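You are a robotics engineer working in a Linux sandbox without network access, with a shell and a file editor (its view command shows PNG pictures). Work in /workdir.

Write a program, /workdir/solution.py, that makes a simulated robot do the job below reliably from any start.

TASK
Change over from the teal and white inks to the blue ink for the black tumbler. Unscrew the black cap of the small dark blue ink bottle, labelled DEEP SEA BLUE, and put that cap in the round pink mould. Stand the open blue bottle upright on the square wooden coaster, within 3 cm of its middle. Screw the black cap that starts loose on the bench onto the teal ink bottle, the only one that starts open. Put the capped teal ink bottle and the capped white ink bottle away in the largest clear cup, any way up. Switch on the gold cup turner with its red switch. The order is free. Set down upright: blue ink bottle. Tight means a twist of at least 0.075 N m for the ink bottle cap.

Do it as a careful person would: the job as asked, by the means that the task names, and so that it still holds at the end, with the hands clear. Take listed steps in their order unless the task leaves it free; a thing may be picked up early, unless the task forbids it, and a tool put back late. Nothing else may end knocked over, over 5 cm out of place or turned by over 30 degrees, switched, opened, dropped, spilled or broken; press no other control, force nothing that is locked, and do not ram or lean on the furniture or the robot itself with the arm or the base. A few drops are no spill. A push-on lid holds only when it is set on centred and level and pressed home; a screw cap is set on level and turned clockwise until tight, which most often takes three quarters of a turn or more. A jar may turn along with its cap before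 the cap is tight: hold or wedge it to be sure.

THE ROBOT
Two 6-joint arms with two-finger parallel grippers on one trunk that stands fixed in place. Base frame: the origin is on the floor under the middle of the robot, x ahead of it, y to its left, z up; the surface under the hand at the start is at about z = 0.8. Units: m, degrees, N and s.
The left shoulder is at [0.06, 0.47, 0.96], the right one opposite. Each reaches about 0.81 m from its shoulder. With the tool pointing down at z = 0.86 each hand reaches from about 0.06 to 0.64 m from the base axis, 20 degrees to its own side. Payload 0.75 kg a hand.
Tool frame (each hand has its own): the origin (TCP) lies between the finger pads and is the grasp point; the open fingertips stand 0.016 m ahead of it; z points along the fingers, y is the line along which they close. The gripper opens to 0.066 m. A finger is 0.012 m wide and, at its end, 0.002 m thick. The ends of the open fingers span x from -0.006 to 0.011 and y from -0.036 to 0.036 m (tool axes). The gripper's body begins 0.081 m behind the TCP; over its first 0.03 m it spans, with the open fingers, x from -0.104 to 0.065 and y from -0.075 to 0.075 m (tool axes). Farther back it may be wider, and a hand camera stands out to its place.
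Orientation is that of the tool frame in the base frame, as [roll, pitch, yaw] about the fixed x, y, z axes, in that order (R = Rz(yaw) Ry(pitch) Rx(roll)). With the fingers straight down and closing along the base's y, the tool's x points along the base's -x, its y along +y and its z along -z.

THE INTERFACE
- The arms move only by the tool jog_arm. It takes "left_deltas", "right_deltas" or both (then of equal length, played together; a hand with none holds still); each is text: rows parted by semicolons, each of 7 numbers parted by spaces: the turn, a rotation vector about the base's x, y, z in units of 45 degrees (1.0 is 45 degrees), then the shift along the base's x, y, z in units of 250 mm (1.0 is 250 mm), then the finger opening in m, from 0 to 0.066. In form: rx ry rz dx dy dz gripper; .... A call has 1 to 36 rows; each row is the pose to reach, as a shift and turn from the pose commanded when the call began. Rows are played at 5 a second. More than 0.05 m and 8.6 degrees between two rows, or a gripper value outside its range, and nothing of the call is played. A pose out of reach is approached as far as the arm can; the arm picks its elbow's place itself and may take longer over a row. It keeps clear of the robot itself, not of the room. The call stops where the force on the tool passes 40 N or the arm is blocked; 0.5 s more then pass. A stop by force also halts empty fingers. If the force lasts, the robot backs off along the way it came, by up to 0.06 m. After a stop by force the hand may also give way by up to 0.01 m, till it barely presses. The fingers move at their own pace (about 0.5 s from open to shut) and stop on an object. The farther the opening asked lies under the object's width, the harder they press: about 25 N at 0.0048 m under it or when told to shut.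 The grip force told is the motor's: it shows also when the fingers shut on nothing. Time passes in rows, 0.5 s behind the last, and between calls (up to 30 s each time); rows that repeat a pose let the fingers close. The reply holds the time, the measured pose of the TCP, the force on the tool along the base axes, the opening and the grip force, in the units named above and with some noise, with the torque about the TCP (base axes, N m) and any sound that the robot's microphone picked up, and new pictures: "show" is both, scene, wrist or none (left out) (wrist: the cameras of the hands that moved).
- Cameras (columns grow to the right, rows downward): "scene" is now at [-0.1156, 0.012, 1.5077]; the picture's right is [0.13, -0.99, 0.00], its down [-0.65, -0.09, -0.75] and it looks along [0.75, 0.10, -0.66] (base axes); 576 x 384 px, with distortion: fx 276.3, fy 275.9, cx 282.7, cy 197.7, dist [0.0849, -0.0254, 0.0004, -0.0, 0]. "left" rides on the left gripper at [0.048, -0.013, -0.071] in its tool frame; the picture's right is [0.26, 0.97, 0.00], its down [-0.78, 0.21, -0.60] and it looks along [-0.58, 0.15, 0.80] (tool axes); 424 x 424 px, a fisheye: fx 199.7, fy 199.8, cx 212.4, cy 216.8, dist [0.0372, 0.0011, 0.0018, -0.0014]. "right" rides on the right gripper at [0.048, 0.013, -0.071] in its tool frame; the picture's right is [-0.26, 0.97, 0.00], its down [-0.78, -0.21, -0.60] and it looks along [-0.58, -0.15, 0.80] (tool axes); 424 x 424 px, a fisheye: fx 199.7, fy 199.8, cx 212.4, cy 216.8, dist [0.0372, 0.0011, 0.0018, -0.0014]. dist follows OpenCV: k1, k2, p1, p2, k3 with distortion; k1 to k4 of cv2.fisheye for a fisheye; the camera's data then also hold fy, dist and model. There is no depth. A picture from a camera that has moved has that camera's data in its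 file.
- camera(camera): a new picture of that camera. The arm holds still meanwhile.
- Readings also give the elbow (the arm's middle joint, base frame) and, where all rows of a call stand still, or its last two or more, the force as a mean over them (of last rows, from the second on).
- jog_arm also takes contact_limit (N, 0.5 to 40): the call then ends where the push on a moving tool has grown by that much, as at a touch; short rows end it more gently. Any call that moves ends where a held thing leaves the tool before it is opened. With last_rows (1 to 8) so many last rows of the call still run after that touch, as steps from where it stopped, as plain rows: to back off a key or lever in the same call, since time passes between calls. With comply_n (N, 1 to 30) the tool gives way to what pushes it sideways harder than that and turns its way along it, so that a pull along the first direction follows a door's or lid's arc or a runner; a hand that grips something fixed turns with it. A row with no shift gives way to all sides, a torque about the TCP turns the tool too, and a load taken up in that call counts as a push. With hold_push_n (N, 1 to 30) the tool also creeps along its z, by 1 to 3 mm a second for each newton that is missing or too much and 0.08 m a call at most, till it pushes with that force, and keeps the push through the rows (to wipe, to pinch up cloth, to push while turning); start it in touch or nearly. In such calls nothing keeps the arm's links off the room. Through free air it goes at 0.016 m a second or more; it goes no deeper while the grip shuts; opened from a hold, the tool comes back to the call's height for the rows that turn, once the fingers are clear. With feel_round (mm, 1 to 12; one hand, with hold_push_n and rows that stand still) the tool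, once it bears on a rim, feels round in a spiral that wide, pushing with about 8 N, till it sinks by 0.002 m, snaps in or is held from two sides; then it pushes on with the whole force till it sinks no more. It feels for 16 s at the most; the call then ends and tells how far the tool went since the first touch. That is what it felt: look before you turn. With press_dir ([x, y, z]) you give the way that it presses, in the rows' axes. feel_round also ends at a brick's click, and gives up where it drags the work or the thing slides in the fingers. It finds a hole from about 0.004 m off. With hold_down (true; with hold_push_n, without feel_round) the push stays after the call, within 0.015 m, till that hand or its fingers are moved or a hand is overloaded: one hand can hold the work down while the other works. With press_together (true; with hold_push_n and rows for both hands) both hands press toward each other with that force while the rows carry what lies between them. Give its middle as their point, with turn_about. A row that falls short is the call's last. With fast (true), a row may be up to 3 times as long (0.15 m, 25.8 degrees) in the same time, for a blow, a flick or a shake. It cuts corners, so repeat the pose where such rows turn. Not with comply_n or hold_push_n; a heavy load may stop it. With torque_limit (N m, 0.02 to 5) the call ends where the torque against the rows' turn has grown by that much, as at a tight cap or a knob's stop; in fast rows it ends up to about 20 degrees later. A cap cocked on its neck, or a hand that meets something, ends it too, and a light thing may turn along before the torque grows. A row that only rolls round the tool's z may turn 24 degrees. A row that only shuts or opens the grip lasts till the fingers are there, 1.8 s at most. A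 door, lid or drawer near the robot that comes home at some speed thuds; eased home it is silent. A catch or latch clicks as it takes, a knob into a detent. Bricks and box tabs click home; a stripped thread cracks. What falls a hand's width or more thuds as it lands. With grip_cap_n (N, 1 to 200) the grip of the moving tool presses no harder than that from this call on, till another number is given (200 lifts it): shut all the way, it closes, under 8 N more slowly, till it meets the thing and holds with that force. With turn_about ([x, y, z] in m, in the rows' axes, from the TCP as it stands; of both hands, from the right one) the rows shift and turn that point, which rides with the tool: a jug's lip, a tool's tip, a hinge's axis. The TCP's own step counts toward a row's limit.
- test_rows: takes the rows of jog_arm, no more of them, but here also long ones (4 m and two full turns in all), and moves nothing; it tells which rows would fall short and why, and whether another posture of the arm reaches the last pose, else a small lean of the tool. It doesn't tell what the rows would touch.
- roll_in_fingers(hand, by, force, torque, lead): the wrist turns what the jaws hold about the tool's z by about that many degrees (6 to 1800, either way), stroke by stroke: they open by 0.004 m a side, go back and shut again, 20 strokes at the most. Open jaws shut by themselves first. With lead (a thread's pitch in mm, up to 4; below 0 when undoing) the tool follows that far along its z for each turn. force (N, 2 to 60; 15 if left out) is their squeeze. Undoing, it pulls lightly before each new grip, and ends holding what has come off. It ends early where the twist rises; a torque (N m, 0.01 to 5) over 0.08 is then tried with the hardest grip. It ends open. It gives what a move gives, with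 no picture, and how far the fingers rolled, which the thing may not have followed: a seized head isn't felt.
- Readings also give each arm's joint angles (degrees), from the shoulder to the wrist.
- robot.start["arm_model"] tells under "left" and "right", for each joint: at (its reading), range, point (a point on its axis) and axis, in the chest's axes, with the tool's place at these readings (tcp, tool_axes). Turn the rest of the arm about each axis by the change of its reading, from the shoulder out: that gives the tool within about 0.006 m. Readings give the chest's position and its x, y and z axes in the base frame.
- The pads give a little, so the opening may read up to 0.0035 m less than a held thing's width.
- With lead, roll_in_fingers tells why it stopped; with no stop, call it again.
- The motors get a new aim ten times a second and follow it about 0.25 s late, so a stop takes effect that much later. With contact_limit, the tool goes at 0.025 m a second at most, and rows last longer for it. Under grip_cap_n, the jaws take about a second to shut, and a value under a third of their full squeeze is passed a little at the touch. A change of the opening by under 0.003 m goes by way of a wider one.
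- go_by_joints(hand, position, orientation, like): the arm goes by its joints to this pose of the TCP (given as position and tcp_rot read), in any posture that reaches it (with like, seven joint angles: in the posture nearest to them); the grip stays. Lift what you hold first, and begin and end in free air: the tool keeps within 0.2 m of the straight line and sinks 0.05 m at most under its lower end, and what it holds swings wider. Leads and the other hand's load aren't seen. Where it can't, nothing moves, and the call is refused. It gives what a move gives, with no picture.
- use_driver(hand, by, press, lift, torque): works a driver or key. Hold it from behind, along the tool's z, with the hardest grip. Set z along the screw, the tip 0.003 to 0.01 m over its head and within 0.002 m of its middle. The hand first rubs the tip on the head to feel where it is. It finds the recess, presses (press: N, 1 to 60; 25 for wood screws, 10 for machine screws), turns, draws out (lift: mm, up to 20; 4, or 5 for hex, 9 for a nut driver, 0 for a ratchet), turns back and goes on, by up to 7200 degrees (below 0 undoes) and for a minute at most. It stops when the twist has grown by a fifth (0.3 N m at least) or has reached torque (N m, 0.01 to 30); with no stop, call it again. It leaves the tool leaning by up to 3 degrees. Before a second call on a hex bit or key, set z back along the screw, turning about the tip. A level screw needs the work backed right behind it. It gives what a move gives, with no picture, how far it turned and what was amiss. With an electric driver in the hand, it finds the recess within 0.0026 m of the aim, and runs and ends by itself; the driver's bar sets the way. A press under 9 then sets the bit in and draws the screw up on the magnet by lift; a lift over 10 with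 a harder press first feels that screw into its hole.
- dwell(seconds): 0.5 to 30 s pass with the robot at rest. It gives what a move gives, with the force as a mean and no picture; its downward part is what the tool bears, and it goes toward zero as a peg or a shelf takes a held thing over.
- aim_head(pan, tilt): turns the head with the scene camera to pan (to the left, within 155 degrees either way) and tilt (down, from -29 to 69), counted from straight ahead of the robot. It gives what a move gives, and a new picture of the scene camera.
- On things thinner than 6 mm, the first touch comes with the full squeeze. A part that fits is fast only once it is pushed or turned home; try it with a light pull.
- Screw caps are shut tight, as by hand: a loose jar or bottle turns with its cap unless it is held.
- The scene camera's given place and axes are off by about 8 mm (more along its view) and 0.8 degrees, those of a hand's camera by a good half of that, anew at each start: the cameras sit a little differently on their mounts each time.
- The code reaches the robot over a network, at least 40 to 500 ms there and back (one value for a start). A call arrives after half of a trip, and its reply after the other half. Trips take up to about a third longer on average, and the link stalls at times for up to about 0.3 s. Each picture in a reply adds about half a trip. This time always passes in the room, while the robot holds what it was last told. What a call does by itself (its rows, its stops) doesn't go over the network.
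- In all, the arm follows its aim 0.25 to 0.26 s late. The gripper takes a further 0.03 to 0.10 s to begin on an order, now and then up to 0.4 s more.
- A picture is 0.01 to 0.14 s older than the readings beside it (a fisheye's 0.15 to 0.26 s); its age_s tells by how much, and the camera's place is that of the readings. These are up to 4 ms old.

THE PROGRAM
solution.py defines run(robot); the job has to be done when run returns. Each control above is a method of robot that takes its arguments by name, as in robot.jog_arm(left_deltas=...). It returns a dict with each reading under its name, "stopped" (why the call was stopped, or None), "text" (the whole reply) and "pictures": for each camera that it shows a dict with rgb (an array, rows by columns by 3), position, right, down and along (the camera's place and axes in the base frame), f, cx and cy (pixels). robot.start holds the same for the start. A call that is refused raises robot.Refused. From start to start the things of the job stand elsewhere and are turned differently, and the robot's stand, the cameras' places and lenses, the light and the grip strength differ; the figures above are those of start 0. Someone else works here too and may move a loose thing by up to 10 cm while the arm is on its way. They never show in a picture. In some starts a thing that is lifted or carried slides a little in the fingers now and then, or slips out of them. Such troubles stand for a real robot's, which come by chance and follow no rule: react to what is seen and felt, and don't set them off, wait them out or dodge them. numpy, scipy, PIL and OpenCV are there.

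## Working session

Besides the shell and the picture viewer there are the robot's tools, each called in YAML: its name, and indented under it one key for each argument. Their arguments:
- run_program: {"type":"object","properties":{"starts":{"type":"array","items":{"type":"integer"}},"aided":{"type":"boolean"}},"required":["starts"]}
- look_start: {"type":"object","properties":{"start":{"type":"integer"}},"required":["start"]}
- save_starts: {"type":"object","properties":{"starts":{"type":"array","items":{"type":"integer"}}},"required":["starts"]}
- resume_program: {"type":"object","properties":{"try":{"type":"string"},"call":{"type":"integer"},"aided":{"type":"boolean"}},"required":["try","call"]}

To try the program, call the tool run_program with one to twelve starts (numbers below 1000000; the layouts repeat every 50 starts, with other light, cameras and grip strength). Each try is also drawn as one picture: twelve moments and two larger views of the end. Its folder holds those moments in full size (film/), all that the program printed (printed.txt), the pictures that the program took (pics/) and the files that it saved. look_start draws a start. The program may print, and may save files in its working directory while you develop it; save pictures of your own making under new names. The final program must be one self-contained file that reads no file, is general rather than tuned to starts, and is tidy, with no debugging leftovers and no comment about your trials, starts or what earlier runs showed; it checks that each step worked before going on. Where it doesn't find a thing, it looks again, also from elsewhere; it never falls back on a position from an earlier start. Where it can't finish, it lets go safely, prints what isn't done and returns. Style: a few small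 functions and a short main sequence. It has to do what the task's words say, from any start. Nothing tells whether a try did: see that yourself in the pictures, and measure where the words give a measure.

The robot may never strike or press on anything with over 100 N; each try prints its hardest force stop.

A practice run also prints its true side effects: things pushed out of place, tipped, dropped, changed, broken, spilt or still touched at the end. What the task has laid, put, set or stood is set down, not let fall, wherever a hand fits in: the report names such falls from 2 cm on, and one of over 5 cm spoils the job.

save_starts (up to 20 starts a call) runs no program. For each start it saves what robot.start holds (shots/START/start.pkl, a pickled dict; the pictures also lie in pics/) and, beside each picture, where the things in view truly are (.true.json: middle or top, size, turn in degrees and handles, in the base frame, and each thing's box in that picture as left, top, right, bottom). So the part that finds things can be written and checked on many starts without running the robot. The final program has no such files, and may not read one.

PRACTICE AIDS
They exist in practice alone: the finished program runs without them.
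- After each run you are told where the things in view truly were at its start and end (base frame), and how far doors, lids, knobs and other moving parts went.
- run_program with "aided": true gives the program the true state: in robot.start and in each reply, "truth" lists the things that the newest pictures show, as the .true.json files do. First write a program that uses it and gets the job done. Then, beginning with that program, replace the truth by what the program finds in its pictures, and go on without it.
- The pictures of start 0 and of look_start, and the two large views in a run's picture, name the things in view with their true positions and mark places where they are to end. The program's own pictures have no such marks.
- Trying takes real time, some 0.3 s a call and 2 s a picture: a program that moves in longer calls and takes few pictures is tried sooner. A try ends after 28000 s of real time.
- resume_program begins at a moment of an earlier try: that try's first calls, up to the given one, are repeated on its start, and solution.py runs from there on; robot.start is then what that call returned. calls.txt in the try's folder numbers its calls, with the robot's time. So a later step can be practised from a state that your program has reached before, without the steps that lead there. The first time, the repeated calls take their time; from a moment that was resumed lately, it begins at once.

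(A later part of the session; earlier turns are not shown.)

```bash
cd /workdir && cat dev/skills.py
```

```text
HOVER, CARRY, FAR = BENCH + 0.13, BENCH + 0.19, 0.55
PADS = np.array([0.0025, 0, 0])
FINGER_BULK = [(0.016, (-0.006, 0.011), (0, 0.003)), (-0.005, (-0.007, 0.014), (0, 0.009)), (-0.02, (-0.009, 0.018), (0, 0.014)),
               (-0.045, (-0.015, 0.035), (0, 0.026)), (-0.07, (-0.02, 0.04, 0.07), (-0.01, 0.03))]


def at(p, z):
    return np.array([p[0], p[1], z])


def apart(p, q):
    return norm((p - q)[..., :2])


def park(arm):
    spot = arm.shoulder + [0.24, 0, 0.16]
    if norm(arm.p - spot) > 0.04:
        arm.lean = np.zeros(3)
        arm.swing(spot, arm.axes(spot, 0), [0, -20, 0, 90, 0, 109, 0])


def back_off(arm):
    arm.move(arm.p - arm.R[:, 2] * 0.09, within=0.02, pace=0.02)
    park(arm)


def roll_to(arm, roll):
    if abs(roll - arm.roll) > 4:
        arm.spin(roll - arm.roll)


def travel(arm, p, roll=None, tilt=0.0, within=0.004):
    """Rises first, goes across, and only then comes down to p."""
    height = max(p[2], min(arm.p[2], CARRY))
    for spot in (at(arm.p, height), at(p, height), p):
        if norm(spot - arm.p) > 0.008 or spot is p:
            arm.move(spot, arm.axes(spot, arm.roll, max(tilt, arm.tilt_for(spot))), within if spot is p else 0.015, 2)
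    if roll is not None:
        roll_to(arm, roll)


def see_fingers(views, p, R, opening, span, tilt):
    """Where a hand that is thought to be at p, R shows in these views."""
    shape, tips = finger_shape(opening), R[:, 2] * 0.012
    pixels = [match(view, shape, p, R, span)[0] for view in views]
    p = slide(views, p + tips, pixels, np.eye(3) if len(views) > 1 else views[0].axes.T[:2]) - tips
    return fit(views, shape, p, R, 0.01, tilt, (10, 8, 6, 4, 3, 2, 2))


def calibrate(arm):
    """Finds where the hand's camera truly sits, by the fingertips in its picture."""
    for roll in (0, 90, -90):
        roll_to(arm, roll)
        p, _, score = see_fingers([arm.look()], arm.p, arm.R, WIDE, 26, 0.01)
        say('calib', arm.hand, mm((arm.p - p) @ arm.R), round(score, 2))
        if score > 0.5:
            arm.mount = arm.mount + (arm.p - p) @ arm.R
            return
    raise Trouble('the fingertips were not seen')


def locate(arm, kind, p, roll, tilt, keep_out):
    """Finds an upright thing near p and measures it from two sides, and by it how the hand truly leans."""
    shape = kind.mark + BODY * (kind.dark > 0)
    arm.grip(WIDE)
    for half in (0.05, 0.02):
        travel(arm, at(p, HOVER), roll - np.copysign(90, roll), tilt)
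        views, cells = [arm.look()], level_grid(0.02, p, half).reshape(-1, 3)
        tag('locate', name=kn(kind), p=p)
        for q, _ in keep_out:
            cells = cells[apart(cells, p) <= apart(cells, q) + 0.01]
        p, score = search(views[0], shape, cells, 0.02)
        say('search', kn(kind), p, round(score, 2))
        need(score > 0.5, 'it was not seen', NotSeen)
        if apart(p, arm.p) < 0.015:
            break
    roll_to(arm, roll)
    views.append(arm.look())
    tag('locate2', name=kn(kind), p=p)
    p, R, _ = fit(views[:1], shape, p, shift=(0.02, 0.02, 0.002), tilt=(2, 2, 0.01))
    p, R, score = fit(views, shape, p, R, reaches=(10, 8, 6, 4, 3, 2, 2))
    marked, body = (max(match(view, part, p, R, 1)[1] for view in views) for part in (kind.mark, BODY))
    p = arm.p + R.T @ (p - arm.p)
    say('locate', p, 'seen lean', Rot.from_matrix(R).as_rotvec(degrees=True).round(1), 'score', round(score, 2), 'mark', round(marked, 2), 'body', round(body, 2), kn(kind), truth(kind, p))
    need(score > 0.5 and marked > (0.7 if kind is DARK else 0.85) and kind.dark * (body - 0.58) >= 0, 'it was not seen', NotSeen)
    need(abs(p[2] - BENCH) < 0.02 and R[2, 2] > np.cos(np.radians(10)), 'it was not seen upright', NotSeen)
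    arm.learn_lean(R)
    return at(p, arm.bench)


def track(arm, kind, p):
    """Follows a thing by its mark. A cap's size also tells the bench's height; a nozzle is too thin for that."""
    depth = 0.0001 if kind is OPEN else 0.002
    q, _, score = fit([arm.look()], kind.mark, p, shift=(0.005, 0.005, depth), tilt=0.01, reaches=(8, 6, 4, 3, 2, 2))
    say('  track drift', mm(q - p), 'off', mm(arm.p + arm.R @ PADS - q), round(score, 2))
    need(score > 0.35, 'it is no longer where it was seen')
    return q


def descend(arm, kind, p, heights, roll, tilt=0.0):
    """Comes down over a thing through these heights, following it in the hand's picture."""
    R = arm.axes(p, roll, tilt)
    for i, height in enumerate([*heights, heights[-1], heights[-1]]):
        if i < len(heights) or apart(arm.p + arm.R @ PADS, p) > 0.0015:
            arm.step(p + UP * height - R @ PADS, R, 0.01)
            p = track(arm, kind, p)
    return p


def crowding(points, others, margin):
    """How far these points come within a margin of the other things, given as (foot, radius)."""
    return sum(max(0, radius + margin - np.min(apart(points, q))) for q, radius in others)


def free_roll(arm, p, others, liked):
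    """The roll at which the fingers at p keep farthest from the other things."""
    hand = np.array([[x, side * (0.0185 + y), z] for side in (1, -1) for z, xs, ys in FINGER_BULK for x in xs for y in ys])
    hand = hand[p[2] - hand[:, 2] < BENCH + 0.1]
    return min(range(-160, 161, 10), key=lambda roll: crowding(p + hand @ arm.axes(p, roll).T, others, 0.02) + 1e-5 * abs(roll - liked))


def take(arm, kind, p, roll, tilt=0.0):
    """Grips a measured thing, and notes where its foot is in the hand and where it came from."""
    arm.grip(kind.width + 0.016)
    p = descend(arm, kind, p, kind.height + np.array([0.035, 0.012, 0.004, 0]), roll, tilt)
    arm.foot, arm.origin, arm.bench = (p - arm.p) @ arm.R * [1, 0, 1], (p, roll, tilt), p[2]
    arm.load, arm.gripped = kind, arm.grip(0)
    say('take', kn(kind), 'roll', roll, 'width', arm.width, 'foot', mm(arm.foot), 'force', arm.read('gripper_force'))
    show(arm, 'taken')
    need(abs(arm.width - kind.width + 0.002) < 0.004, 'it was not gripped well')


def check_grip(arm):
    need(abs(arm.width - arm.gripped) < 0.003, 'it slid in the fingers')


def touch_down(arm, p, roll, tilt=0.0):
    """Lowers the held thing until it is borne, which is about where its foot gets to p."""
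    R = arm.axes(p, roll, tilt)
    p = p - R @ arm.foot
    arm.step(p + UP * 0.012, R, 0.01, learn=False)
    pace = np.clip(8 * arm.give, 0.003, 0.006)
    for height in np.arange(0.006 - 2 * pace, -0.02, -pace):
        need(arm.holds, 'it slipped out of the fingers')
        arm.step(p + UP * height, R, 0.004, learn=False)
        say('  touch', mm(height), mm(arm.p - p), arm.read('ft_force'))
        if arm.p[2] > p[2] + height + pace / 2:
            return
    raise Trouble('it could not be set down')


def let_go(arm):
    arm.step(arm.p, arm.R, learn=False)
    arm.grip(arm.width + 0.013)
    arm.load = None
    arm.move(arm.p + UP * 0.035, within=0.01, tries=1, pace=0.01)
    travel(arm, at(arm.p, max(HOVER, arm.p[2])), within=0.02)


def put_back(arm):
    p, roll, tilt = arm.origin
    if norm(arm.p + arm.R @ arm.foot - p) > 0.01:
        travel(arm, at(p, CARRY), roll, tilt)
        if arm.width < arm.gripped - 0.005:
            arm.foot, arm.gripped = arm.foot + UP * 0.012, arm.width
        touch_down(arm, p, roll, tilt)
    let_go(arm)


def grip_place(kind):
    """How far from its foot a lying thing is gripped, and its radius there."""
    return (0.032, BODY_WIDTH / 2) if kind.dark else (0.007, CAP_WIDTH / 2)


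def laid(kind, yaw):
    """The same thing lying with its top toward yaw. Its foot is now the point of the bench under the grip."""
    (along, radius), R = grip_place(kind), Rot.from_euler('ZY', [yaw, 90], degrees=True)
    mark = [(R.apply(corners - UP * along) + UP * radius, (-1, 1)) for corners, _ in kind.mark]
    return kind._replace(mark=mark, height=0.018, width=2 * radius)


def take_lying(arm, kind, p):
    """Finds a thing that lies near p and grips it from above, with its top on the side of the camera."""
    roll = 0
    arm.grip(WIDE)
    for half in (0.05, 0, 0):
        travel(arm, at(p, HOVER), roll)
        view, cells = arm.look(), level_grid(0.05, at(p, arm.bench), half)
        tag('lying', p=p, name=kn(kind))
        _, yaw, p = max((score, yaw, p) for yaw in range(0, 360, 15) for p, score in [search(view, laid(kind, yaw).mark, cells, 0.05)])
        p, R, score = fit([view], laid(kind, yaw).mark, p, shift=(0.01, 0.01, 0.002), tilt=(0.01, 0.01, 10))
        yaw += np.degrees(angle(R, np.eye(3))[2])
        roll = np.clip((arm.heading(p) - yaw) % 360 - 180, -170, 170)
        say('lying', p, round(yaw), 'roll', round(roll), round(_, 2), round(score, 2))
        need(score > 0.6, 'it was not seen lying', NotSeen)
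    roll_to(arm, roll)
    lying, tilt = laid(kind, yaw), arm.tilt_for(p + UP * 0.02)
    take(arm, lying, descend(arm, lying, p, (0.1, 0.075), roll, tilt), roll, tilt)
    arm.load = kind


def stand_up(arm, spot):
    """Lays the held thing at this spot, grips it anew with the hand at a slant, and rolls it upright."""
    along, radius = grip_place(arm.load)
    travel(arm, at(arm.p, HOVER))
    travel(arm, at(spot, HOVER), 0)
    touch_down(arm, spot, 0)
    arm.step(arm.p, arm.R, learn=False)
    gripped, R = at(arm.p + arm.R @ arm.foot, spot[2] + radius), arm.axes(spot, 0, 45)
    arm.grip(2 * radius + 0.008)
    arm.move(arm.p + UP * 0.006, tries=1)
    arm.move(gripped - R @ [0.005, 0, 0.007], R, within=0.002, pace=0.01)
    arm.foot, arm.origin = (gripped + arm.axes(spot, 0, 90)[:, 2] * along - arm.p) @ arm.R * [1, 0, 1], (spot, 174, 45)
    arm.grip(0)
    show(arm, f'slanted {mm(gripped - R @ [0.005, 0, 0.007] - arm.p)}')
    check_grip(arm)
    travel(arm, at(spot, HOVER), 174, 45)
    touch_down(arm, spot, 174, 45)
    show(arm, 'stood up')
    let_go(arm)
    show(arm, 'left')


def stands(arm, kind, p):
    """Whether a thing that was just left at p shows there, upright."""
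    q, score = search(arm.look(), kind.mark + BODY * (kind.dark > 0), level_grid(0.01, p, 0.01), 0.01)
    tag('stands', p=p)
    say('stands', mm(q - p), round(score, 2))
    return score > 0.45


def hangs(arm):
    """Lifts a bottle's cap a little. If the bottle comes along, it stays the same in the hand's picture."""
    arm.step(arm.p, arm.R, learn=False)
    before = arm.look()
    tag('hangs0')
    u, v = np.rint(before.project(arm.p + arm.R @ (PADS + UP * 0.04))).astype(int)
    with suppress(Slipped):
        arm.move(arm.p + UP * 0.035, tries=1, pace=0.006)
    alike = cv2.matchTemplate(arm.look().grey[v - 20:v + 20, u - 20:u + 20], before.grey[v - 16:v + 16, u - 16:u + 16], cv2.TM_CCOEFF_NORMED).max()
    tag('hangs')
    say('hangs', round(alike, 2))
    show(arm, 'lifted')
    return alike > 0.85


def uncap(arm, p):
    """Stands the held bottle at p and turns its loosened cap off, pressing so that the bottle stays."""
    for push in (5, 7, 9, 11):
        roll_to(arm, 165)
        touch_down(arm, p, 165)
        show(arm, 'stood')
        arm.step(arm.p - UP * 0.003, arm.R, 0.004, push=push, learn=False)
        show(arm, 'pressed')
        arm.spin(-330)
        show(arm, 'unscrewed')
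        if not hangs(arm):
            arm.load, arm.foot = CAP, arm.foot - UP * CAP_FOOT
            arm.move(arm.p + UP * 0.02, tries=1, pace=0.01)
            return
    raise Trouble('the cap did not come off')


def screw_on(arm, p, roll):
    """Sets the held cap on the open bottle at p and turns it till the bottle hangs from it."""
    R = arm.axes(p, roll)
    seat = p + UP * CAP_FOOT - R @ arm.foot
    check_grip(arm)
    arm.step(seat + UP * 0.036, R, 0.005)
    for height in (0.022, 0.019, 0.017):
        arm.step(seat + UP * height, R, 0.004)
        say('  near', mm(arm.p - seat))
        if apart(arm.p, seat) < 0.001:
            break
    for height, push, most in ((0.007, 0, 0.0115), (0.002, 7, 0.009)):
        arm.step(seat + UP * height, R, 0.004, push, learn=False)
        show(arm, f'pushed {mm(arm.p - seat)}')
        need(arm.p[2] - seat[2] < most, 'the cap caught on the neck')
    arm.spin(320, -0.003)
    show(arm, f'spun {mm(arm.p + arm.R @ arm.foot - p)}')
    askew = arm.p[2] - seat[2] > 0.006
    need(hangs(arm) or not arm.holds, 'the thread did not take')
    arm.load, arm.foot = DARK, arm.foot + UP * CAP_FOOT
    if askew and arm.holds:
        uncap(arm, p)
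        raise Trouble('the cap sat askew')
    arm.origin = p, 0, 0


def hand_over(turner, holder):
    """Takes the bottle that hangs in the turner's fingers by its body, with the other hand held level."""
    side = np.sign(turner.shoulder[1])
    body = turner.p + turner.R @ turner.foot + UP * 0.025
    want = holder.axes(body, 0, 90)
    ahead, offset, twist = want[:, 2], np.zeros(3), np.eye(3)
    holder.grip(0)
    holder.swing(body - ahead * 0.1, want, [abs(holder.heading(body)), 0, 0, 130, 0, -40, 0])
    for opening, gap, span, rolls in ((0, 0.065, 75, (120, 65)), (WIDE, 0.05, 8, (65, 120))):
        holder.opening = opening
        holder.move(body - ahead * gap - offset, twist.T @ want, tries=2)
        views = []
        for roll in rolls:
            roll_to(turner, -roll * side)
            views.append(turner.look())
            tag('hold', opening=opening)
        p, R, score = see_fingers(views, holder.p + offset, twist @ holder.R, opening, span, (6, 1, 6))
        offset, twist = p - holder.p, R @ holder.R.T
        say('holder seen', mm(offset @ want), (np.degrees(angle(R, holder.R)) @ want).round(1), round(score, 2))
        need(score > 0.4, 'the other hand was not seen')
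    check_grip(turner)
    holder.move(body + ahead * 0.004 - offset, twist.T @ want, within=0.0015, pace=0.015)
    holder.grip(0)
    show(turner, f'held {holder.width}')
    tag('held')
    need(abs(holder.width - BODY_WIDTH + 0.003) < 0.004, 'the bottle was not gripped well by its body')


@contextmanager
def steadied(turner, holder):
    """Brings the held bottle up between the arms, where the other hand holds it for a while."""
    side = np.sign(turner.shoulder[1])
    travel(turner, np.array([0.42, 0.12 * side, 1.045]), -120 * side)
    check_grip(turner)
    pose = turner.p, turner.R
    try:
        hand_over(turner, holder)
        yield
    finally:
        if holder.holds and turner.width < CAP_WIDTH - 0.003:
            turner.grip(0.045)
            turner.move(*pose, within=0.0015)
            turner.grip(0)
        holder.grip(WIDE)
        back_off(holder)


def above(arm, p, height, roll, finder):
    """Goes over a thing near p by the hand's camera, and gives its place."""
    for _ in range(4):
        travel(arm, at(p - arm.axes(p, roll)[:, 0] * 0.035, height), roll)
        check_grip(arm)
        view = arm.look()
        tag('above', p=p)
        p, score = finder(view, p)
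        say('above', p, round(score, 2))
        need(score > 0.68, 'the place for it was not seen')
        if apart(p, view.position) < 0.035:
            return p
    raise Trouble('the place for it could not be reached')


def track_cup(arm, cup):
    seen, score = find_cup(arm.look(), level_grid(0.01, cup, 0.01), 0.01)
    tag('cup', p=cup)
    say('  cup', mm(seen - cup), round(score, 2))
    need(score > 0.45, 'the cup is no longer where it was seen')
    return seen


def into_cup(arm, cup, roll):
    """Stands the held bottle in the cup, by the wall that lies on the narrow side of the hand."""
    cup = above(arm, cup, CARRY, roll, lambda view, p: find_cup(view, level_grid(0.03, p, 0.12), 0.03))
    side = -arm.axes(cup, roll)[:, 0]
    for height, out in ((0.105, 0.015), (0.07, 0.019), (0.035, 0.019)):
        R = arm.axes(cup, roll, arm.tilt_for(cup + side * out + UP * (height + arm.foot[2])))
        arm.step(cup + side * out + UP * height - R @ arm.foot, R, 0.015)
        cup = track_cup(arm, cup)
    foot = cup + side * 0.017 + UP * 0.002
    touch_down(arm, foot, roll, arm.tilt_for(foot + UP * 0.09))
    show(arm, 'in cup')
    kind, foot = arm.load, arm.p + arm.R @ arm.foot
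    let_go(arm)
    show(arm, 'let go')
    track_cup(arm, cup)
    need(stands(arm, kind, foot), 'the bottle is not seen in the cup')


def rock(arm, p):
    """Presses the far end of the red rocker near p, the one marked ON, with the shut fingertips."""
    arm.grip(WIDE)
    for height in (0.07, 0.03, 0.015):
        tilt = max(25, arm.tilt_for(p + UP * 0.02, spare=0.02))
        R = arm.axes(p, 170, tilt)
        travel(arm, p + UP * height - R[:, 2] * 0.016, 170, tilt)
        p, score = find_colour(arm.look(), red, 0.02, level_grid(0.0005, p, 0.06))
        tag('switch', p=p)
        say('switch', p, round(score, 2), tilt)
        need(score > 0.4, 'the switch was not seen')
    arm.grip(0)
    arm.link.now['heard'] = ''
    for out in (0.012, 0.015, 0.009):
        tip = p + [out, 0, 0] - R[:, 2] * 0.016
        arm.move(tip + UP * 0.012, R, tries=2, pace=0.01)
        arm.step(tip - UP * 0.003, R, 0.005, push=5, learn=False)
        say('  press', mm(arm.p - tip))
        arm.step(tip + UP * 0.015, R, 0.01, learn=False)
        if 'click' in arm.link.now['heard']:
            return
    raise Trouble('the switch did not click')
```

```bash
cd /workdir && cat dev/main.py
```

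```text
FLAT = {'mould': (pink, 0.1, 0.81), 'coaster': (wood, 0.11, 0.812)}
RADII = {'mould': 0.05, 'coaster': 0.05, 'cup': 0.042}


class Job:
    """The job's steps, and what is known of the bench."""

    def __init__(self, robot):
        self.link = Link(robot)
        self.left, self.right = self.arms = Arm(self.link, 'left'), Arm(self.link, 'right')
        self.dropped, self.unmoved, self.loose_cap = None, [], []

    def clear_hands(self, but=None):
        """Sets down what the hands hold and parks the arms."""
        for arm in self.arms:
            if arm is but:
                continue
            if arm.holds:
                put_back(arm)
            if arm.load:
                self.dropped, arm.load = (arm.load, arm.p), None
            if arm.p[2] < CARRY:
                travel(arm, at(arm.p, CARRY), within=0.03)
            park(arm)

    def survey(self, pan):
        self.clear_hands()
        view = self.view = View(self.link.call('aim_head', pan=pan, tilt=52)['pictures']['scene'])
        tag('survey')
        self.place = {name: find_colour(view, tint, size, level_grid(0.004, (0.39, 0, z)))[0] for name, (tint, size, z) in FLAT.items()}
        cells = level_grid(0.04)
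        self.place['cup'] = find_cup(view, cells[self.left.span(cells) < 0.61], 0.04, CUP_WALL)[0]
        self.things, self.keep_out = small_things(view), [(p, RADII[name]) for name, p in self.place.items()]

    def likely(self, kind):
        """The places on the open bench where such a thing may stand, the likeliest first."""
        look, dark = kind.look, kind.dark * (kind is not OPEN)

        def likeness(thing):
            fits, _, body = thing
            return min(1.2, fits[look] / max(*np.delete(fits, look), 15)) + dark * np.clip(body, 0.15, 0.6)
        feet = [feet[look] for _, feet, _ in sorted(self.things, key=likeness, reverse=True)]
        return [p for p in feet if not crowding(p, self.keep_out, -0.005)]

    def others(self, p):
        """The feet and radii of the things that were seen, save the one at p."""
        return self.keep_out + [(feet[np.argmax(fits)], 0.014) for fits, feet, _ in self.things if apart(feet, p).min() > 0.015]

    def relay(self, arm, kind, p, others):
        """Brings a thing to a free spot where this arm's hand can stand upright over it."""
        near = arm if arm.span(p) < 0.59 else min(self.arms, key=lambda arm: arm.span(p))
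        tilt = near.tilt_for(p + UP * (kind.height + 0.015))
        self.clear_hands(but=near)
        seed, p = p, locate(near, kind, p, 0, tilt, self.keep_out)
        others = [(q + p - seed, radius) for q, radius in others]
        take(near, kind, p, 0, tilt)
        spots = [q for q in level_grid(0.01, (0.37, 0, p[2]), (0.13, 0.3)).reshape(-1, 3) if arm.span(q) < FAR - 0.025 and near.span(q) < 0.57]
        spot = min(spots, key=lambda q: norm(q - p) + 10 * crowding(q, others, 0.055))
        clear = not crowding(np.linspace(p, spot, 30), others, 0.025)
        say('relay', near.hand, tilt, p, spot, clear)
        travel(near, at(spot, near.p[2] + (0.015 if clear else 0.11)), tilt=tilt)
        touch_down(near, spot, 0, tilt)
        let_go(near)
        show(near, 'relayed')
        return spot, others

    def seek(self, arm, kind, liked, gripped=True):
        """Finds a thing with the hand's camera. Gives its foot and a roll that is free for gripping it."""
        for p in self.likely(kind)[:2]:
            others = self.unmoved = self.others(p)
            with suppress(NotSeen):
                for _ in range(2):
                    if arm.span(p) > FAR:
                        p, others = self.relay(arm, kind, p, others)
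                    self.clear_hands(but=arm)
                    roll = free_roll(arm, p + UP * kind.height, others, liked) if gripped else liked
                    p = locate(arm, kind, p, roll, 0, self.keep_out)
                    if arm.span(p) < FAR + 0.015:
                        return p, roll
            say('seek failed', kn(kind), p)
        raise NotSeen('it was not found')

    def recover(self):
        """Looks for a thing that slipped out of the fingers, and stands it up again if it lies."""
        kind, lost_at = self.dropped
        unmoved = [(q, radius) for q, radius in self.unmoved if radius < 0.05]
        strays = [feet[0] for _, feet, _ in self.things if not crowding(feet[0], unmoved, 0.012) and apart(feet[0], lost_at) < 0.25]
        say('strays', np.round(strays, 3).tolist())
        for p in sorted(strays, key=lambda p: apart(p, lost_at))[:3] + [at(lost_at, BENCH)]:
            arm = min(self.arms, key=lambda arm: arm.span(p))
            with suppress(NotSeen):
                need(apart(p, self.place['cup']) > 0.05, 'it is in the cup', NotSeen)
                self.clear_hands(but=arm)
                take_lying(arm, kind, p)
                spots = [q for q in level_grid(0.02, (0.37, 0, arm.bench), (0.1, 0.4)).reshape(-1, 3) if 0.36 < arm.span(q) < 0.52]
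                spot = min(spots, key=lambda q: apart(q, p) + 10 * crowding(np.linspace(q, q + 0.3 * (arm.shoulder - q), 9), self.unmoved, 0.08))
                say('spot', spot)
                stand_up(arm, spot)
                self.dropped = kind, spot
                return

    def hold(self, arm, kind, liked):
        if not arm.holds:
            take(arm, kind, *self.seek(arm, kind, liked))

    def over(self, arm, name, roll):
        """Brings the held thing down to just over the middle of the coaster or mould, and gives that middle."""
        tint, size, z = FLAT[name]

        def finder(view, p):
            return find_colour(view, tint, size, level_grid(0.003, p, 0.2))
        p = above(arm, at(self.place[name], z), BENCH + 0.17, roll, finder)
        travel(arm, p + UP * (0.03 + arm.foot[2]))
        seen, score = finder(arm.look(), p)
        tag('over', p=p)
        say('  over', mm(seen - p), round(score, 2))
        need(score > 0.4 and apart(seen, p) < 0.02, f'the {name} is no longer where it was seen')
        return p

    def calibrate_hands(self):
        for arm in self.arms:
            calibrate(arm)

    def put_white_in_cup(self):
        self.hold(self.left, WHITE, 90)
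        into_cup(self.left, self.place['cup'], 90)

    def loosen_blue_cap(self):
        arm = self.right
        self.hold(arm, DARK, 130)
        with steadied(arm, self.left):
            arm.spin(-50, rate=10)
            arm.spin(-220, 0.002)
            show(arm, 'loosened')
            need(abs(arm.read('moment')[2]) < 0.15, 'the fingers only slid round the cap')

    def open_blue_on_coaster(self):
        arm = self.right
        self.loose_cap = [(p, 0.04) for p in self.likely(CAP)[:1]]
        self.hold(arm, DARK, 130)
        coaster = self.over(arm, 'coaster', 165)
        uncap(arm, coaster)
        if not stands(arm, OPEN, coaster):
            print('not done: the open blue bottle is not seen upright on the middle of the coaster')
            say('NOT STANDING!')

    def put_blue_cap_in_mould(self):
        arm = self.right
        self.keep_out += self.loose_cap
        self.hold(arm, CAP, 0)
        roll = np.clip(arm.roll, -160, 160)
        mould = at(self.over(arm, 'mould', roll), BENCH + 0.003)
        touch_down(arm, mould, roll)
        let_go(arm)
        show(arm, 'cap in mould')
        need(stands(arm, CAP, mould), 'the cap is not seen in the mould')

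    def put_cap_on_teal(self):
        arm = self.left
        p, _ = self.seek(arm, OPEN, -160, gripped=False)
        p = descend(arm, OPEN, p, [0.135], -160)
        arm.grip(0.04)
        lean, drift = arm.lean, descend(arm, OPEN, p, (0.11, 0.092), -160) - p
        self.things.append(([0, 0, 1], [p] * 3, 0))
        self.hold(arm, CAP, -160)
        travel(arm, at(arm.p, HOVER))
        arm.lean = lean
        travel(arm, p + UP * 0.145, -160)
        p = descend(arm, OPEN, p, [0.135], -160) + drift
        screw_on(arm, p, -160)

    def tighten_teal_cap(self):
        arm = self.left
        self.hold(arm, DARK, -130)
        with steadied(arm, self.right):
            stopped = arm.spin(270, rate=8, torque_limit=0.13)['stopped']
            show(arm, 'tight')
            need('torque' in (stopped or '') and arm.width > CAP_WIDTH - 0.003, 'the cap did not get tight')

    def put_teal_in_cup(self):
        self.hold(self.left, DARK, -90)
        into_cup(self.left, self.place['cup'], -90)

    def switch_on(self):
        p, score = find_colour(self.view, red, 0.02, level_grid(0.002, (0.67, 0.2, 0.945), (0.1, 0.25)))
        say('switch', p, round(score, 2))
        need(score > 0.4, 'the switch was not seen')
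        try:
            rock(self.left, p)
        finally:
            back_off(self.left)

    def attempt(self, step):
        """Tries a step, and after a trouble frees the hands and looks again from another angle."""
        lost = False
        for pan in (0, 15, -15, 5, -5, 10, -10):
            try:
                say('=====', step.__name__)
                if pan or not any(arm.holds for arm in self.arms):
                    self.survey(pan)
                if lost and self.dropped:
                    self.recover()
                    self.survey(pan)
                step()
                self.dropped = None
                return True
            except (Trouble, ValueError, cv2.error) as trouble:
                print(f'{step.__name__}: {trouble}')
                lost = isinstance(trouble, NotSeen)
                say('TROUBLE', trouble)
                for arm in self.arms:
                    show(arm, 'then')
                    tag('trouble')
                self.link.call('camera', camera='scene')
                tag('trouble')
        return False

    def rest(self):
        for _ in range(3):
            with suppress(Trouble):
                self.clear_hands()
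        self.dropped = None


def run(robot):
    robot = Log(robot)
    job = Job(robot)
    ready = job.attempt(job.calibrate_hands)
    for steps in ([job.put_white_in_cup],
                  [job.loosen_blue_cap, job.open_blue_on_coaster, job.put_blue_cap_in_mould],
                  [job.put_cap_on_teal, job.tighten_teal_cap, job.put_teal_in_cup],
                  [job.switch_on]):
        while ready and steps and job.attempt(steps[0]):
            steps.pop(0)
        for step in steps:
            print('not done:', step.__name__.replace('_', ' '))
            say('NOT DONE!', step.__name__)
        job.rest()
    robot.dump()
```

```bash
cd /workdir && cat tools/lab.py tools/pics.py tools/sum.sh tools/sub.py; cat runs/028_start29/debug.txt | sed -n 1,140p
```

```text
import sys,pickle,glob
sys.path.insert(0,'/workdir/tools')
from mont import mont
import os
exec(''.join(open('/workdir/dev/'+f).read() for f in ('core.py','see.py','find.py')))
np.set_printoptions(precision=4,suppress=True,linewidth=200)
def mm(v): return np.round(np.asarray(v)*1000,1)
class Fake:
    def __init__(s,start): s.now=dict(start)
def replay(run):
    """yields (i,name,args,reply,link,arms)"""
    L=pickle.load(open(f'/workdir/runs/{run}/log.pkl','rb')); link=Fake(L[0][2]); arms={h:Arm(link,h) for h in('left','right')}
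    for i,(n,k,r) in enumerate(L):
        link.now.update(r); yield i,n,k,r,link,arms
def bgr(v,gamma=0.8): return (255*(np.clip(v.rgb[:,:,::-1],0,255)/255.)**gamma).astype(np.uint8)
def draw(v,shape,p,R,half=45,k=4,centre=None,gamma=0.7):
    P,n=outline(v,shape,p,R); uv=v.project(p+P@R.T); d,w=edges(v,uv,n,2)
    c=np.clip(np.round((uv.min(0)+uv.max(0))/2 if centre is None else centre),0,600).astype(int)
    hx,hy=np.broadcast_to(half,2)
    im=cv2.copyMakeBorder(bgr(v,gamma),400,800,400,800,0)[c[1]+400-hy:c[1]+400+hy,c[0]+400-hx:c[0]+400+hx]
    im=cv2.resize(im,None,fx=k,fy=k,interpolation=cv2.INTER_CUBIC)
    for u,a,b in zip(uv,d,w):
        q=((u-c+[hx,hy]+.5)*k-.5); cv2.circle(im,tuple(int(round(x)) for x in q),1,(0,255,0) if abs(a)<1 and b>.4 else (0,0,255),-1)
    return im
def label(im,t): cv2.putText(im,str(t),(4,14),0,.5,(0,255,255)); return im
def handview(arm,r):
    v=View(r['pictures'][arm.hand]); v.position,v.axes=arm.p+arm.R@arm.mount,arm.leaning(arm.p)@v.axes; return v
def calib(arm,view):
    shape=finger_shape(WIDE); px,sc=match(view,shape,arm.p,arm.R,20)
    p,_,score=fit([view],shape,slide([view],arm.p,px,arm.R.T[:2]),arm.R,0.01,0.01,(10,8,6,4,3,2,2))
    arm.mount=arm.mount+(arm.p-p)@arm.R
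# usage: pics.py run tag[,tag] [cols] [scale] -> view/a.png
from lab import *
ims=[]
for run in sys.argv[1].split(','):
  for i,n,k,r,link,arms in replay(run):
    if r.get('pictures') and (k.get('tag') in sys.argv[2].split(',') or str(i) in sys.argv[2].split(',')):
        for c,p in r['pictures'].items(): ims.append(label(bgr(View(p)),f"{run[9:]} {i} {k.get('tag','')}"))
mont(ims,'/workdir/view/a.png',int(sys.argv[3]) if len(sys.argv)>3 else 4,float(sys.argv[4]) if len(sys.argv)>4 else .8)
for d in /workdir/runs/$1_*; do echo "## $(basename $d) $(tail -1 $d/debug.txt | cut -d']' -f1)]"; grep -E "TROUBLE|seek|relay |holds still|SOUND [a-z]* [^c]|STOP [a-z_]* stopped.*(force|block)|!" $d/debug.txt | cut -c1-${2:-130}; grep -E "hangs|STOP.*torque" $d/debug.txt | sed -E 's/.*hangs/h/; s/.*in row ([0-9]+).*/row \1/' | tr '\n' ' '; echo; done
def sub(f,*pairs):
    f='/workdir/dev/'+f; s=open(f).read()
    for a,b in pairs:
        assert s.count(a)==1,(a,s.count(a))
        s=s.replace(a,b)
    open(f,'w').write(s)
[0 0s] ===== calibrate_hands
[3 3s] calib left [ 4.2 -3.1  2.2] 0.96
[4 3s] calib right [-3.7  3.6  1.6] 1.0
[4 3s] ===== put_white_in_cup
[9 14s] search white [0.2938 0.2525 0.8   ] 0.94
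[12 18s] search white [0.2945 0.2521 0.8   ] 0.93
[14 20s] locate [0.2994 0.2518 0.7974] seen lean [-0.5  3.4 -0. ] score 0.88 mark 1.0 body 0.11 white ('true', [0.6, -1.8])
[17 24s]   track drift [0.6 0.2 0.4] off [  0.3  -0.7 110.1] 0.92
[19 27s]   track drift [0.2 0.9 0.5] off [-0.5 -0.5 87.2] 0.96
[21 29s]   track drift [-0.2 -0.2  0.1] off [ 0.2  0.  79.6] 0.98
[23 31s]   track drift [ 0.2  0.  -0. ] off [ 0.2  0.1 74.4] 0.98
[24 33s] take white roll 90 width 0.0206 foot [ 2.2  0.  74.4] force 32.8
[25 33s] taken | tcp [0.299 0.251 0.875] roll 93 w 0.0206 Fz 0.6 Mz -0.04 | white [0.3, 0.25, 0.843] tilt 0 yaw -90 cap [0, 0, 30] tilt 0 rel 0
[30 41s] above [0.4048 0.1815 0.8   ] 1.0
[32 44s]   cup [0. 0. 0.] 1.0
[34 46s]   cup [0.3 0.8 0. ] 1.0
[36 49s]   cup [0. 0. 0.] 0.98
[38 54s]   touch -6.0 [ 1.1 -1.5  2.6] [ 1.7 -2.5 12.5]
[39 54s] in cup | tcp [0.394 0.166 0.879] roll 92 w 0.0206 Fz 12.5 Mz -0.03 | white [0.394, 0.164, 0.847] tilt 1 yaw -90 cap [1, 0, 30] tilt 1 rel 0 in cup [0.405, 0.177, 0.845]
[45 63s] let go | tcp [0.396 0.165 0.931] roll 96 w 0.0335 Fz 0.4 Mz -0.01 | white [0.396, 0.163, 0.847] tilt 0 yaw -93 cap [0, 0, 30] tilt 0 rel 0 in cup [0.407, 0.174, 0.845]
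[46 63s]   cup [ 1.2 -5.   0. ] 1.0
[47 63s] stands [ 1.1 -1.6  0. ] 0.98
[50 70s] ===== loosen_blue_cap
[57 84s] search dark [ 0.2928 -0.098   0.8   ] 0.83
[59 87s] locate [ 0.2982 -0.1009  0.7981] seen lean [2.8 4.5 0.1] score 0.61 mark 0.84 body 0.96 dark ('true', [1.8, 0.9])
[62 91s]   track drift [-1.5  0.7 -3.4] off [  0.6  -1.8 111.8] 0.57
[64 93s]   track drift [-0.6 -2.4 -1.5] off [ 1.6  2.2 88.4] 0.43
[66 95s]   track drift [ 0.  -2.8 -2. ] off [-0.3  1.7 81.6] 0.39
[68 97s]   track drift [ 0.  -0.3 -0.7] off [-0.1 -2.  76.7] 0.48
[70 99s]   track drift [-0.2  0.2  0.5] off [-0.7 -3.2 74.4] 0.5
[72 101s]   track drift [-0.3 -1.  -0.3] off [ 0.7 -0.9 74.9] 0.45
[73 103s] take dark roll 130 width 0.0204 foot [ 4.6  0.  74.9] force 33.4
[74 103s] taken | tcp [ 0.298 -0.109  0.869] roll 124 w 0.0204 Fz 0.3 Mz 0.02 | blue  [0.297, -0.101, 0.843] tilt 2 yaw -90 cap [1, 1, 30] tilt 2 rel 0
[84 122s] holder seen [ -0.4 -22.5  -5. ] [ 4.1 -0.1 10.3] 0.99
[88 126s] holder seen [ -4.2 -22.3  -1. ] [ 4.6 -0.2  6.8] 0.59
[93 134s] held 0.0234 | tcp [ 0.42  -0.122  1.048] roll 119 w 0.0198 Fz 5.2 Mz 0.01 | blue  [0.418, -0.113, 1.022] tilt 2 yaw -95 cap [1, 1, 30] tilt 2 rel 0
[96 139s] loosened | tcp [ 0.411 -0.114  1.052] roll -150 w 0.0182 Fz 14.0 Mz 0.0 | blue  [0.423, -0.112, 1.023] tilt 5 yaw -96 cap [3, 0, 31] tilt 5 rel 265
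[99 148s] ===== open_blue_on_coaster
[105 161s] above [ 0.4173 -0.3097  0.812 ] 0.94
[109 167s]   over [1.3 2.1 0. ] 0.61
[112 172s]   touch -6.0 [-4.9 -0.1 -3.7] [-0.6  0.3  3. ]
[113 175s]   touch -12.0 [-2.2  0.4 -3.9] [ 0.8 -0.1 10.4]
[114 175s] stood | tcp [ 0.412 -0.312  0.883] roll 158 w 0.0178 Fz 10.4 Mz 0.12 | blue  [0.42, -0.304, 0.856] tilt 6 yaw -66 cap [4, 1, 31] tilt 6 rel 265 in coaster [0.411, -0.31, 0.806]
[116 177s] pressed | tcp [ 0.409 -0.314  0.882] roll 158 w 0.0175 Fz 16.8 Mz 0.0 | blue  [0.419, -0.305, 0.855] tilt 3 yaw -65 cap [2, 0, 32] tilt 3 rel 265 in coaster [0.411, -0.31, 0.806]
[118 181s] unscrewed | tcp [ 0.409 -0.318  0.884] roll -171 w 0.0178 Fz 18.4 Mz -0.12 | blue  [0.423, -0.319, 0.856] tilt 10 yaw 151 cap [1, 4, 33] tilt 4 rel 21 in coaster [0.412, -0.31, 0.806]
[122 186s] hangs 0.85
[123 186s] lifted | tcp [ 0.406 -0.32   0.924] roll -171 w 0.0174 Fz -3.2 Mz -0.01 | blue  [0.415, -0.319, 0.855] tilt 0 yaw 132 cap [7, 2, 73] tilt 5 rel 40 in coaster [0.412, -0.31, 0.806]
[125 189s] stands [ 2.4 -9.1  0. ] 0.85
[125 189s] ===== put_blue_cap_in_mould
[131 204s] TROUBLE it slid in the fingers
[132 204s] then | tcp [0.301 0.47  1.116] roll -0 w 0.066 Fz 0.7 Mz 0.02 |
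[133 204s] then | tcp [ 0.371 -0.328  0.974] roll -160 w 0.0173 Fz 0.7 Mz 0.11 | blue  [0.415, -0.319, 0.855] tilt 0 yaw 132 cap [-27, -10, 125] tilt 5 rel 31 in coaster [0.412, -0.31, 0.806]
[134 204s] ===== put_blue_cap_in_mould
[145 227s]   touch -6.0 [ 201.7 -115.7  103.5] [-1.  -2.3 -8.3]
[147 230s] SOUND heard thud
[165 266s] search cap [0.327  0.0451 0.8   ] 0.38
[165 266s] seek failed cap [0.3293 0.0323 0.8   ]
[173 282s] search cap [0.4027 0.1605 0.8   ] 0.2
[173 282s] seek failed cap [0.4345 0.1649 0.8   ]
[173 282s] TROUBLE it was not found
[174 282s] then | tcp [0.434 0.167 0.927] roll -90 w 0.066 Fz -1.5 Mz -0.04 | white [0.396, 0.163, 0.847] tilt 0 yaw -93 cap [0, 0, 30] tilt 0 rel 0 in cup [0.407, 0.174, 0.845]
[175 282s] then | tcp [ 0.303 -0.47   1.114] roll -0 w 0.0658 Fz 2.7 Mz 0.02 |
[176 282s] ===== put_blue_cap_in_mould
[185 303s] search cap [0.3339 0.0399 0.8   ] 0.39
[185 303s] seek failed cap [0.3249 0.0347 0.8   ]
[193 320s] search cap [0.3911 0.1844 0.8   ] 0.53
[196 324s] search cap [0.3984 0.1796 0.8   ] 0.61
[198 326s] locate [0.3962 0.1654 0.8576] seen lean [-0.9  3.6 -0. ] score 0.85 mark 0.98 body 0.63 cap ('true', [-0.2, -2.4])
[198 326s] seek failed cap [0.4259 0.1737 0.8   ]
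[198 326s] TROUBLE it was not found
[199 326s] then | tcp [0.391 0.184 0.932] roll -0 w 0.066 Fz -1.7 Mz 0.0 | white [0.396, 0.163, 0.847] tilt 0 yaw -93 cap [0, 0, 30] tilt 0 rel 0 in cup [0.407, 0.174, 0.845]
[200 326s] then | tcp [ 0.303 -0.47   1.114] roll -0 w 0.0658 Fz 1.7 Mz 0.06 |
[201 326s] ===== put_blue_cap_in_mould
[210 346s] search cap [0.3335 0.0484 0.8   ] 0.43
[210 346s] seek failed cap [0.3269 0.0335 0.8   ]
[218 362s] search cap [0.3883 0.1787 0.8   ] 0.35
[218 362s] seek failed cap [0.4324 0.1699 0.8   ]
[218 362s] TROUBLE it was not found
[219 362s] then | tcp [0.432 0.17  0.93 ] roll -90 w 0.066 Fz 1.3 Mz -0.03 | white [0.396, 0.163, 0.847] tilt 0 yaw -93 cap [0, 0, 30] tilt 0 rel 0 in cup [0.407, 0.174, 0.845]
[220 362s] then | tcp [ 0.303 -0.469  1.114] roll -0 w 0.0658 Fz 2.3 Mz 0.06 |
[221 362s] ===== put_blue_cap_in_mould
[230 383s] search cap [0.3331 0.0476 0.8   ] 0.4
[230 383s] seek failed cap [0.325  0.0347 0.8   ]
[238 399s] search cap [0.3909 0.1849 0.8   ] 0.5
[241 403s] search cap [0.3983 0.1797 0.8   ] 0.62
[243 406s] locate [0.3967 0.1653 0.8578] seen lean [-0.7  4.  -0. ] score 0.83 mark 0.99 body 0.63 cap ('true', [-0.7, -2.3])
[243 406s] seek failed cap [0.4282 0.1722 0.8   ]
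[243 406s] TROUBLE it was not found
[244 406s] then | tcp [0.391 0.185 0.932] roll 0 w 0.066 Fz -6.2 Mz -0.01 | white [0.396, 0.163, 0.847] tilt 0 yaw -93 cap [0, 0, 30] tilt 0 rel 0 in cup [0.407, 0.174, 0.845]
[245 406s] then | tcp [ 0.303 -0.47   1.115] roll -0 w 0.0658 Fz 0.8 Mz 0.03 |
[246 406s] ===== put_blue_cap_in_mould
[255 426s] search cap [0.3332 0.0482 0.8   ] 0.45
[255 426s] seek failed cap [0.3267 0.0324 0.8   ]
[263 442s] search cap [0.3881 0.1782 0.8   ] 0.44
[263 442s] seek failed cap [0.4302 0.1668 0.8   ]
[263 442s] TROUBLE it was not found
[264 442s] then | tcp [0.43  0.168 0.93 ] roll -90 w 0.066 Fz -1.3 Mz -0.02 | white [0.396, 0.163, 0.847] tilt 0 yaw -93 cap [0, 0, 30] tilt 0 rel 0 in cup [0.407, 0.174, 0.845]
[265 442s] then | tcp [ 0.303 -0.47   1.115] roll -0 w 0.0658 Fz 2.2 Mz 0.04 |
[266 442s] ===== put_blue_cap_in_mould
[275 462s] search cap [0.3276 0.0447 0.8   ] 0.4
[275 462s] seek failed cap [0.323  0.0336 0.8   ]
[283 479s] search cap [0.3935 0.1728 0.8   ] 0.37
[283 479s] seek failed cap [0.4289 0.1762 0.8   ]
[283 479s] TROUBLE it was not found
[284 479s] then | tcp [0.429 0.175 0.929] roll -90 w 0.066 Fz -0.5 Mz -0.01 | white [0.396, 0.163, 0.847] tilt 0 yaw -93 cap [0, 0, 30] tilt 0 rel 0 in cup [0.407, 0.174, 0.845]
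[285 479s] then | tcp [ 0.303 -0.469  1.114] roll -0 w 0.0658 Fz 0.7 Mz 0.03 |
[286 479s] NOT DONE! put_blue_cap_in_mould
[289 486s] ===== put_cap_on_teal
[295 498s] search open [0.3308 0.0437 0.8   ] 1.0
[297 501s] locate [0.3349 0.0432 0.7959] seen lean [1.1 1.9 0. ] score 0.75 mark 1.0 body 0.99 open ('true', [1.1, -4.2])
[299 503s]   track drift [ 0.3 -3.1 -0. ] off [ -1.1   3.2 134.4] 0.97
[301 505s]   track drift [ 0.4 -0.2  0. ] off [ -0.   -0.3 134.9] 0.89
[304 509s]   track drift [ 0.1  1.1 -0. ] off [ -1.   -0.7 111.7] 0.98
[306 511s]   track drift [0.7 0.4 0. ] off [ 0.3  0.6 92.6] 0.79
[312 522s] search cap [0.3154 0.1318 0.8   ] 0.98
[315 526s] search cap [0.3154 0.1318 0.8   ] 1.0
[317 528s] locate [0.3228 0.1328 0.7945] seen lean [-1.2  2.7 -0. ] score 1.0 mark 1.0 body 0.87 cap ('true', [-2.8, -2.8])
[320 533s]   track drift [-2.7 -1.   0.6] off [ 1.7  1.  52.9] 0.82
[322 535s]   track drift [-0.6  0.5 -0.5] off [-1.  -0.2 29.6] 0.71
[324 537s]   track drift [-0.1  0.3 -0.2] off [-0.7  0.5 22.8] 0.7
[326 539s]   track drift [-0.4  0.1  0.3] off [-0.2  0.7 17.5] 0.7
[327 541s] take cap roll -90 width 0.021 foot [ 2.8 -0.  17.5] force 32.8
[328 541s] taken | tcp [0.321 0.135 0.819] roll -85 w 0.021 Fz 0.2 Mz 0.01 | cap [0.32, 0.131, 0.818] tilt 0
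[336 555s]   track drift [-0.2  0.4 -0. ] off [  0.1  -1.5 134.6] 0.87
[338 557s]   track drift [ 0.  -0.1 -0. ] off [  0.9   0.5 130.9] 0.89
[340 562s]   near [-0.2 -0.7 19.2]
[342 564s] pushed [-0.2  0.2  7.7] | tcp [0.335 0.045 0.882] roll -159 w 0.021 Fz 1.7 Mz -0.02 | teal  [0.336, 0.039, 0.843] tilt 0 yaw -36 cap [-1, -1, 38] tilt 4 rel 12
[344 567s] pushed [0.4 0.8 1.6] | tcp [0.336 0.045 0.876] roll -159 w 0.0209 Fz 9.1 Mz -0.03 | teal  [0.337, 0.04, 0.843] tilt 3 yaw -35 cap [-1, -1, 33] tilt 3 rel 10
[346 571s] spun [ 3.3  0.  55.5] | tcp [0.337 0.043 0.874] roll 160 w 0.0209 Fz 14.0 Mz 0.02 | teal  [0.338, 0.039, 0.843] tilt 2 yaw -44 cap [0, -1, 30] tilt 2 rel 60
[350 576s] hangs 0.9
[351 576s] lifted | tcp [0.337 0.043 0.91 ] roll 160 w 0.0209 Fz -4.3 Mz 0.02 | teal  [0.339, 0.038, 0.88] tilt 2 yaw -44 cap [0, -1, 30] tilt 2 rel 60
[351 576s] ===== tighten_teal_cap
[362 598s] holder seen [ 6.6 23.5  5.6] [-1.5  0.3 -4. ] 0.87
[367 604s] holder seen [ 3.8 22.1  9.2] [-2.1  1.5 -2.2] 0.58
[372 612s] held 0.0238 | tcp [0.424 0.121 1.043] roll -120 w 0.0209 Fz 2.7 Mz -0.04 | teal  [0.425, 0.116, 1.012] tilt 3 yaw -110 cap [-1, -1, 31] tilt 3 rel 61
[373 615s] STOP jog_arm stopped in row 8 (left hand): the torque grew by the amount asked; the commanded pose is now the measured one
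[374 615s] tight | tcp [0.425 0.12  1.045] roll -69 w 0.0209 Fz 8.5 Mz -0.12 | teal  [0.425, 0.116, 1.015] tilt 3 yaw -110 cap [-1, -1, 30] tilt 3 rel 11
[377 623s] ===== put_teal_in_cup
[382 630s] above [0.4032 0.1725 0.8   ] 1.0
[384 633s]   cup [0.1 0.9 0. ] 1.0
```

```bash
cd /workdir/tools && python3 pics.py 028_start29 57,59,62,64,66,68,70,72 4 0.9
```

```text
(no output)
```

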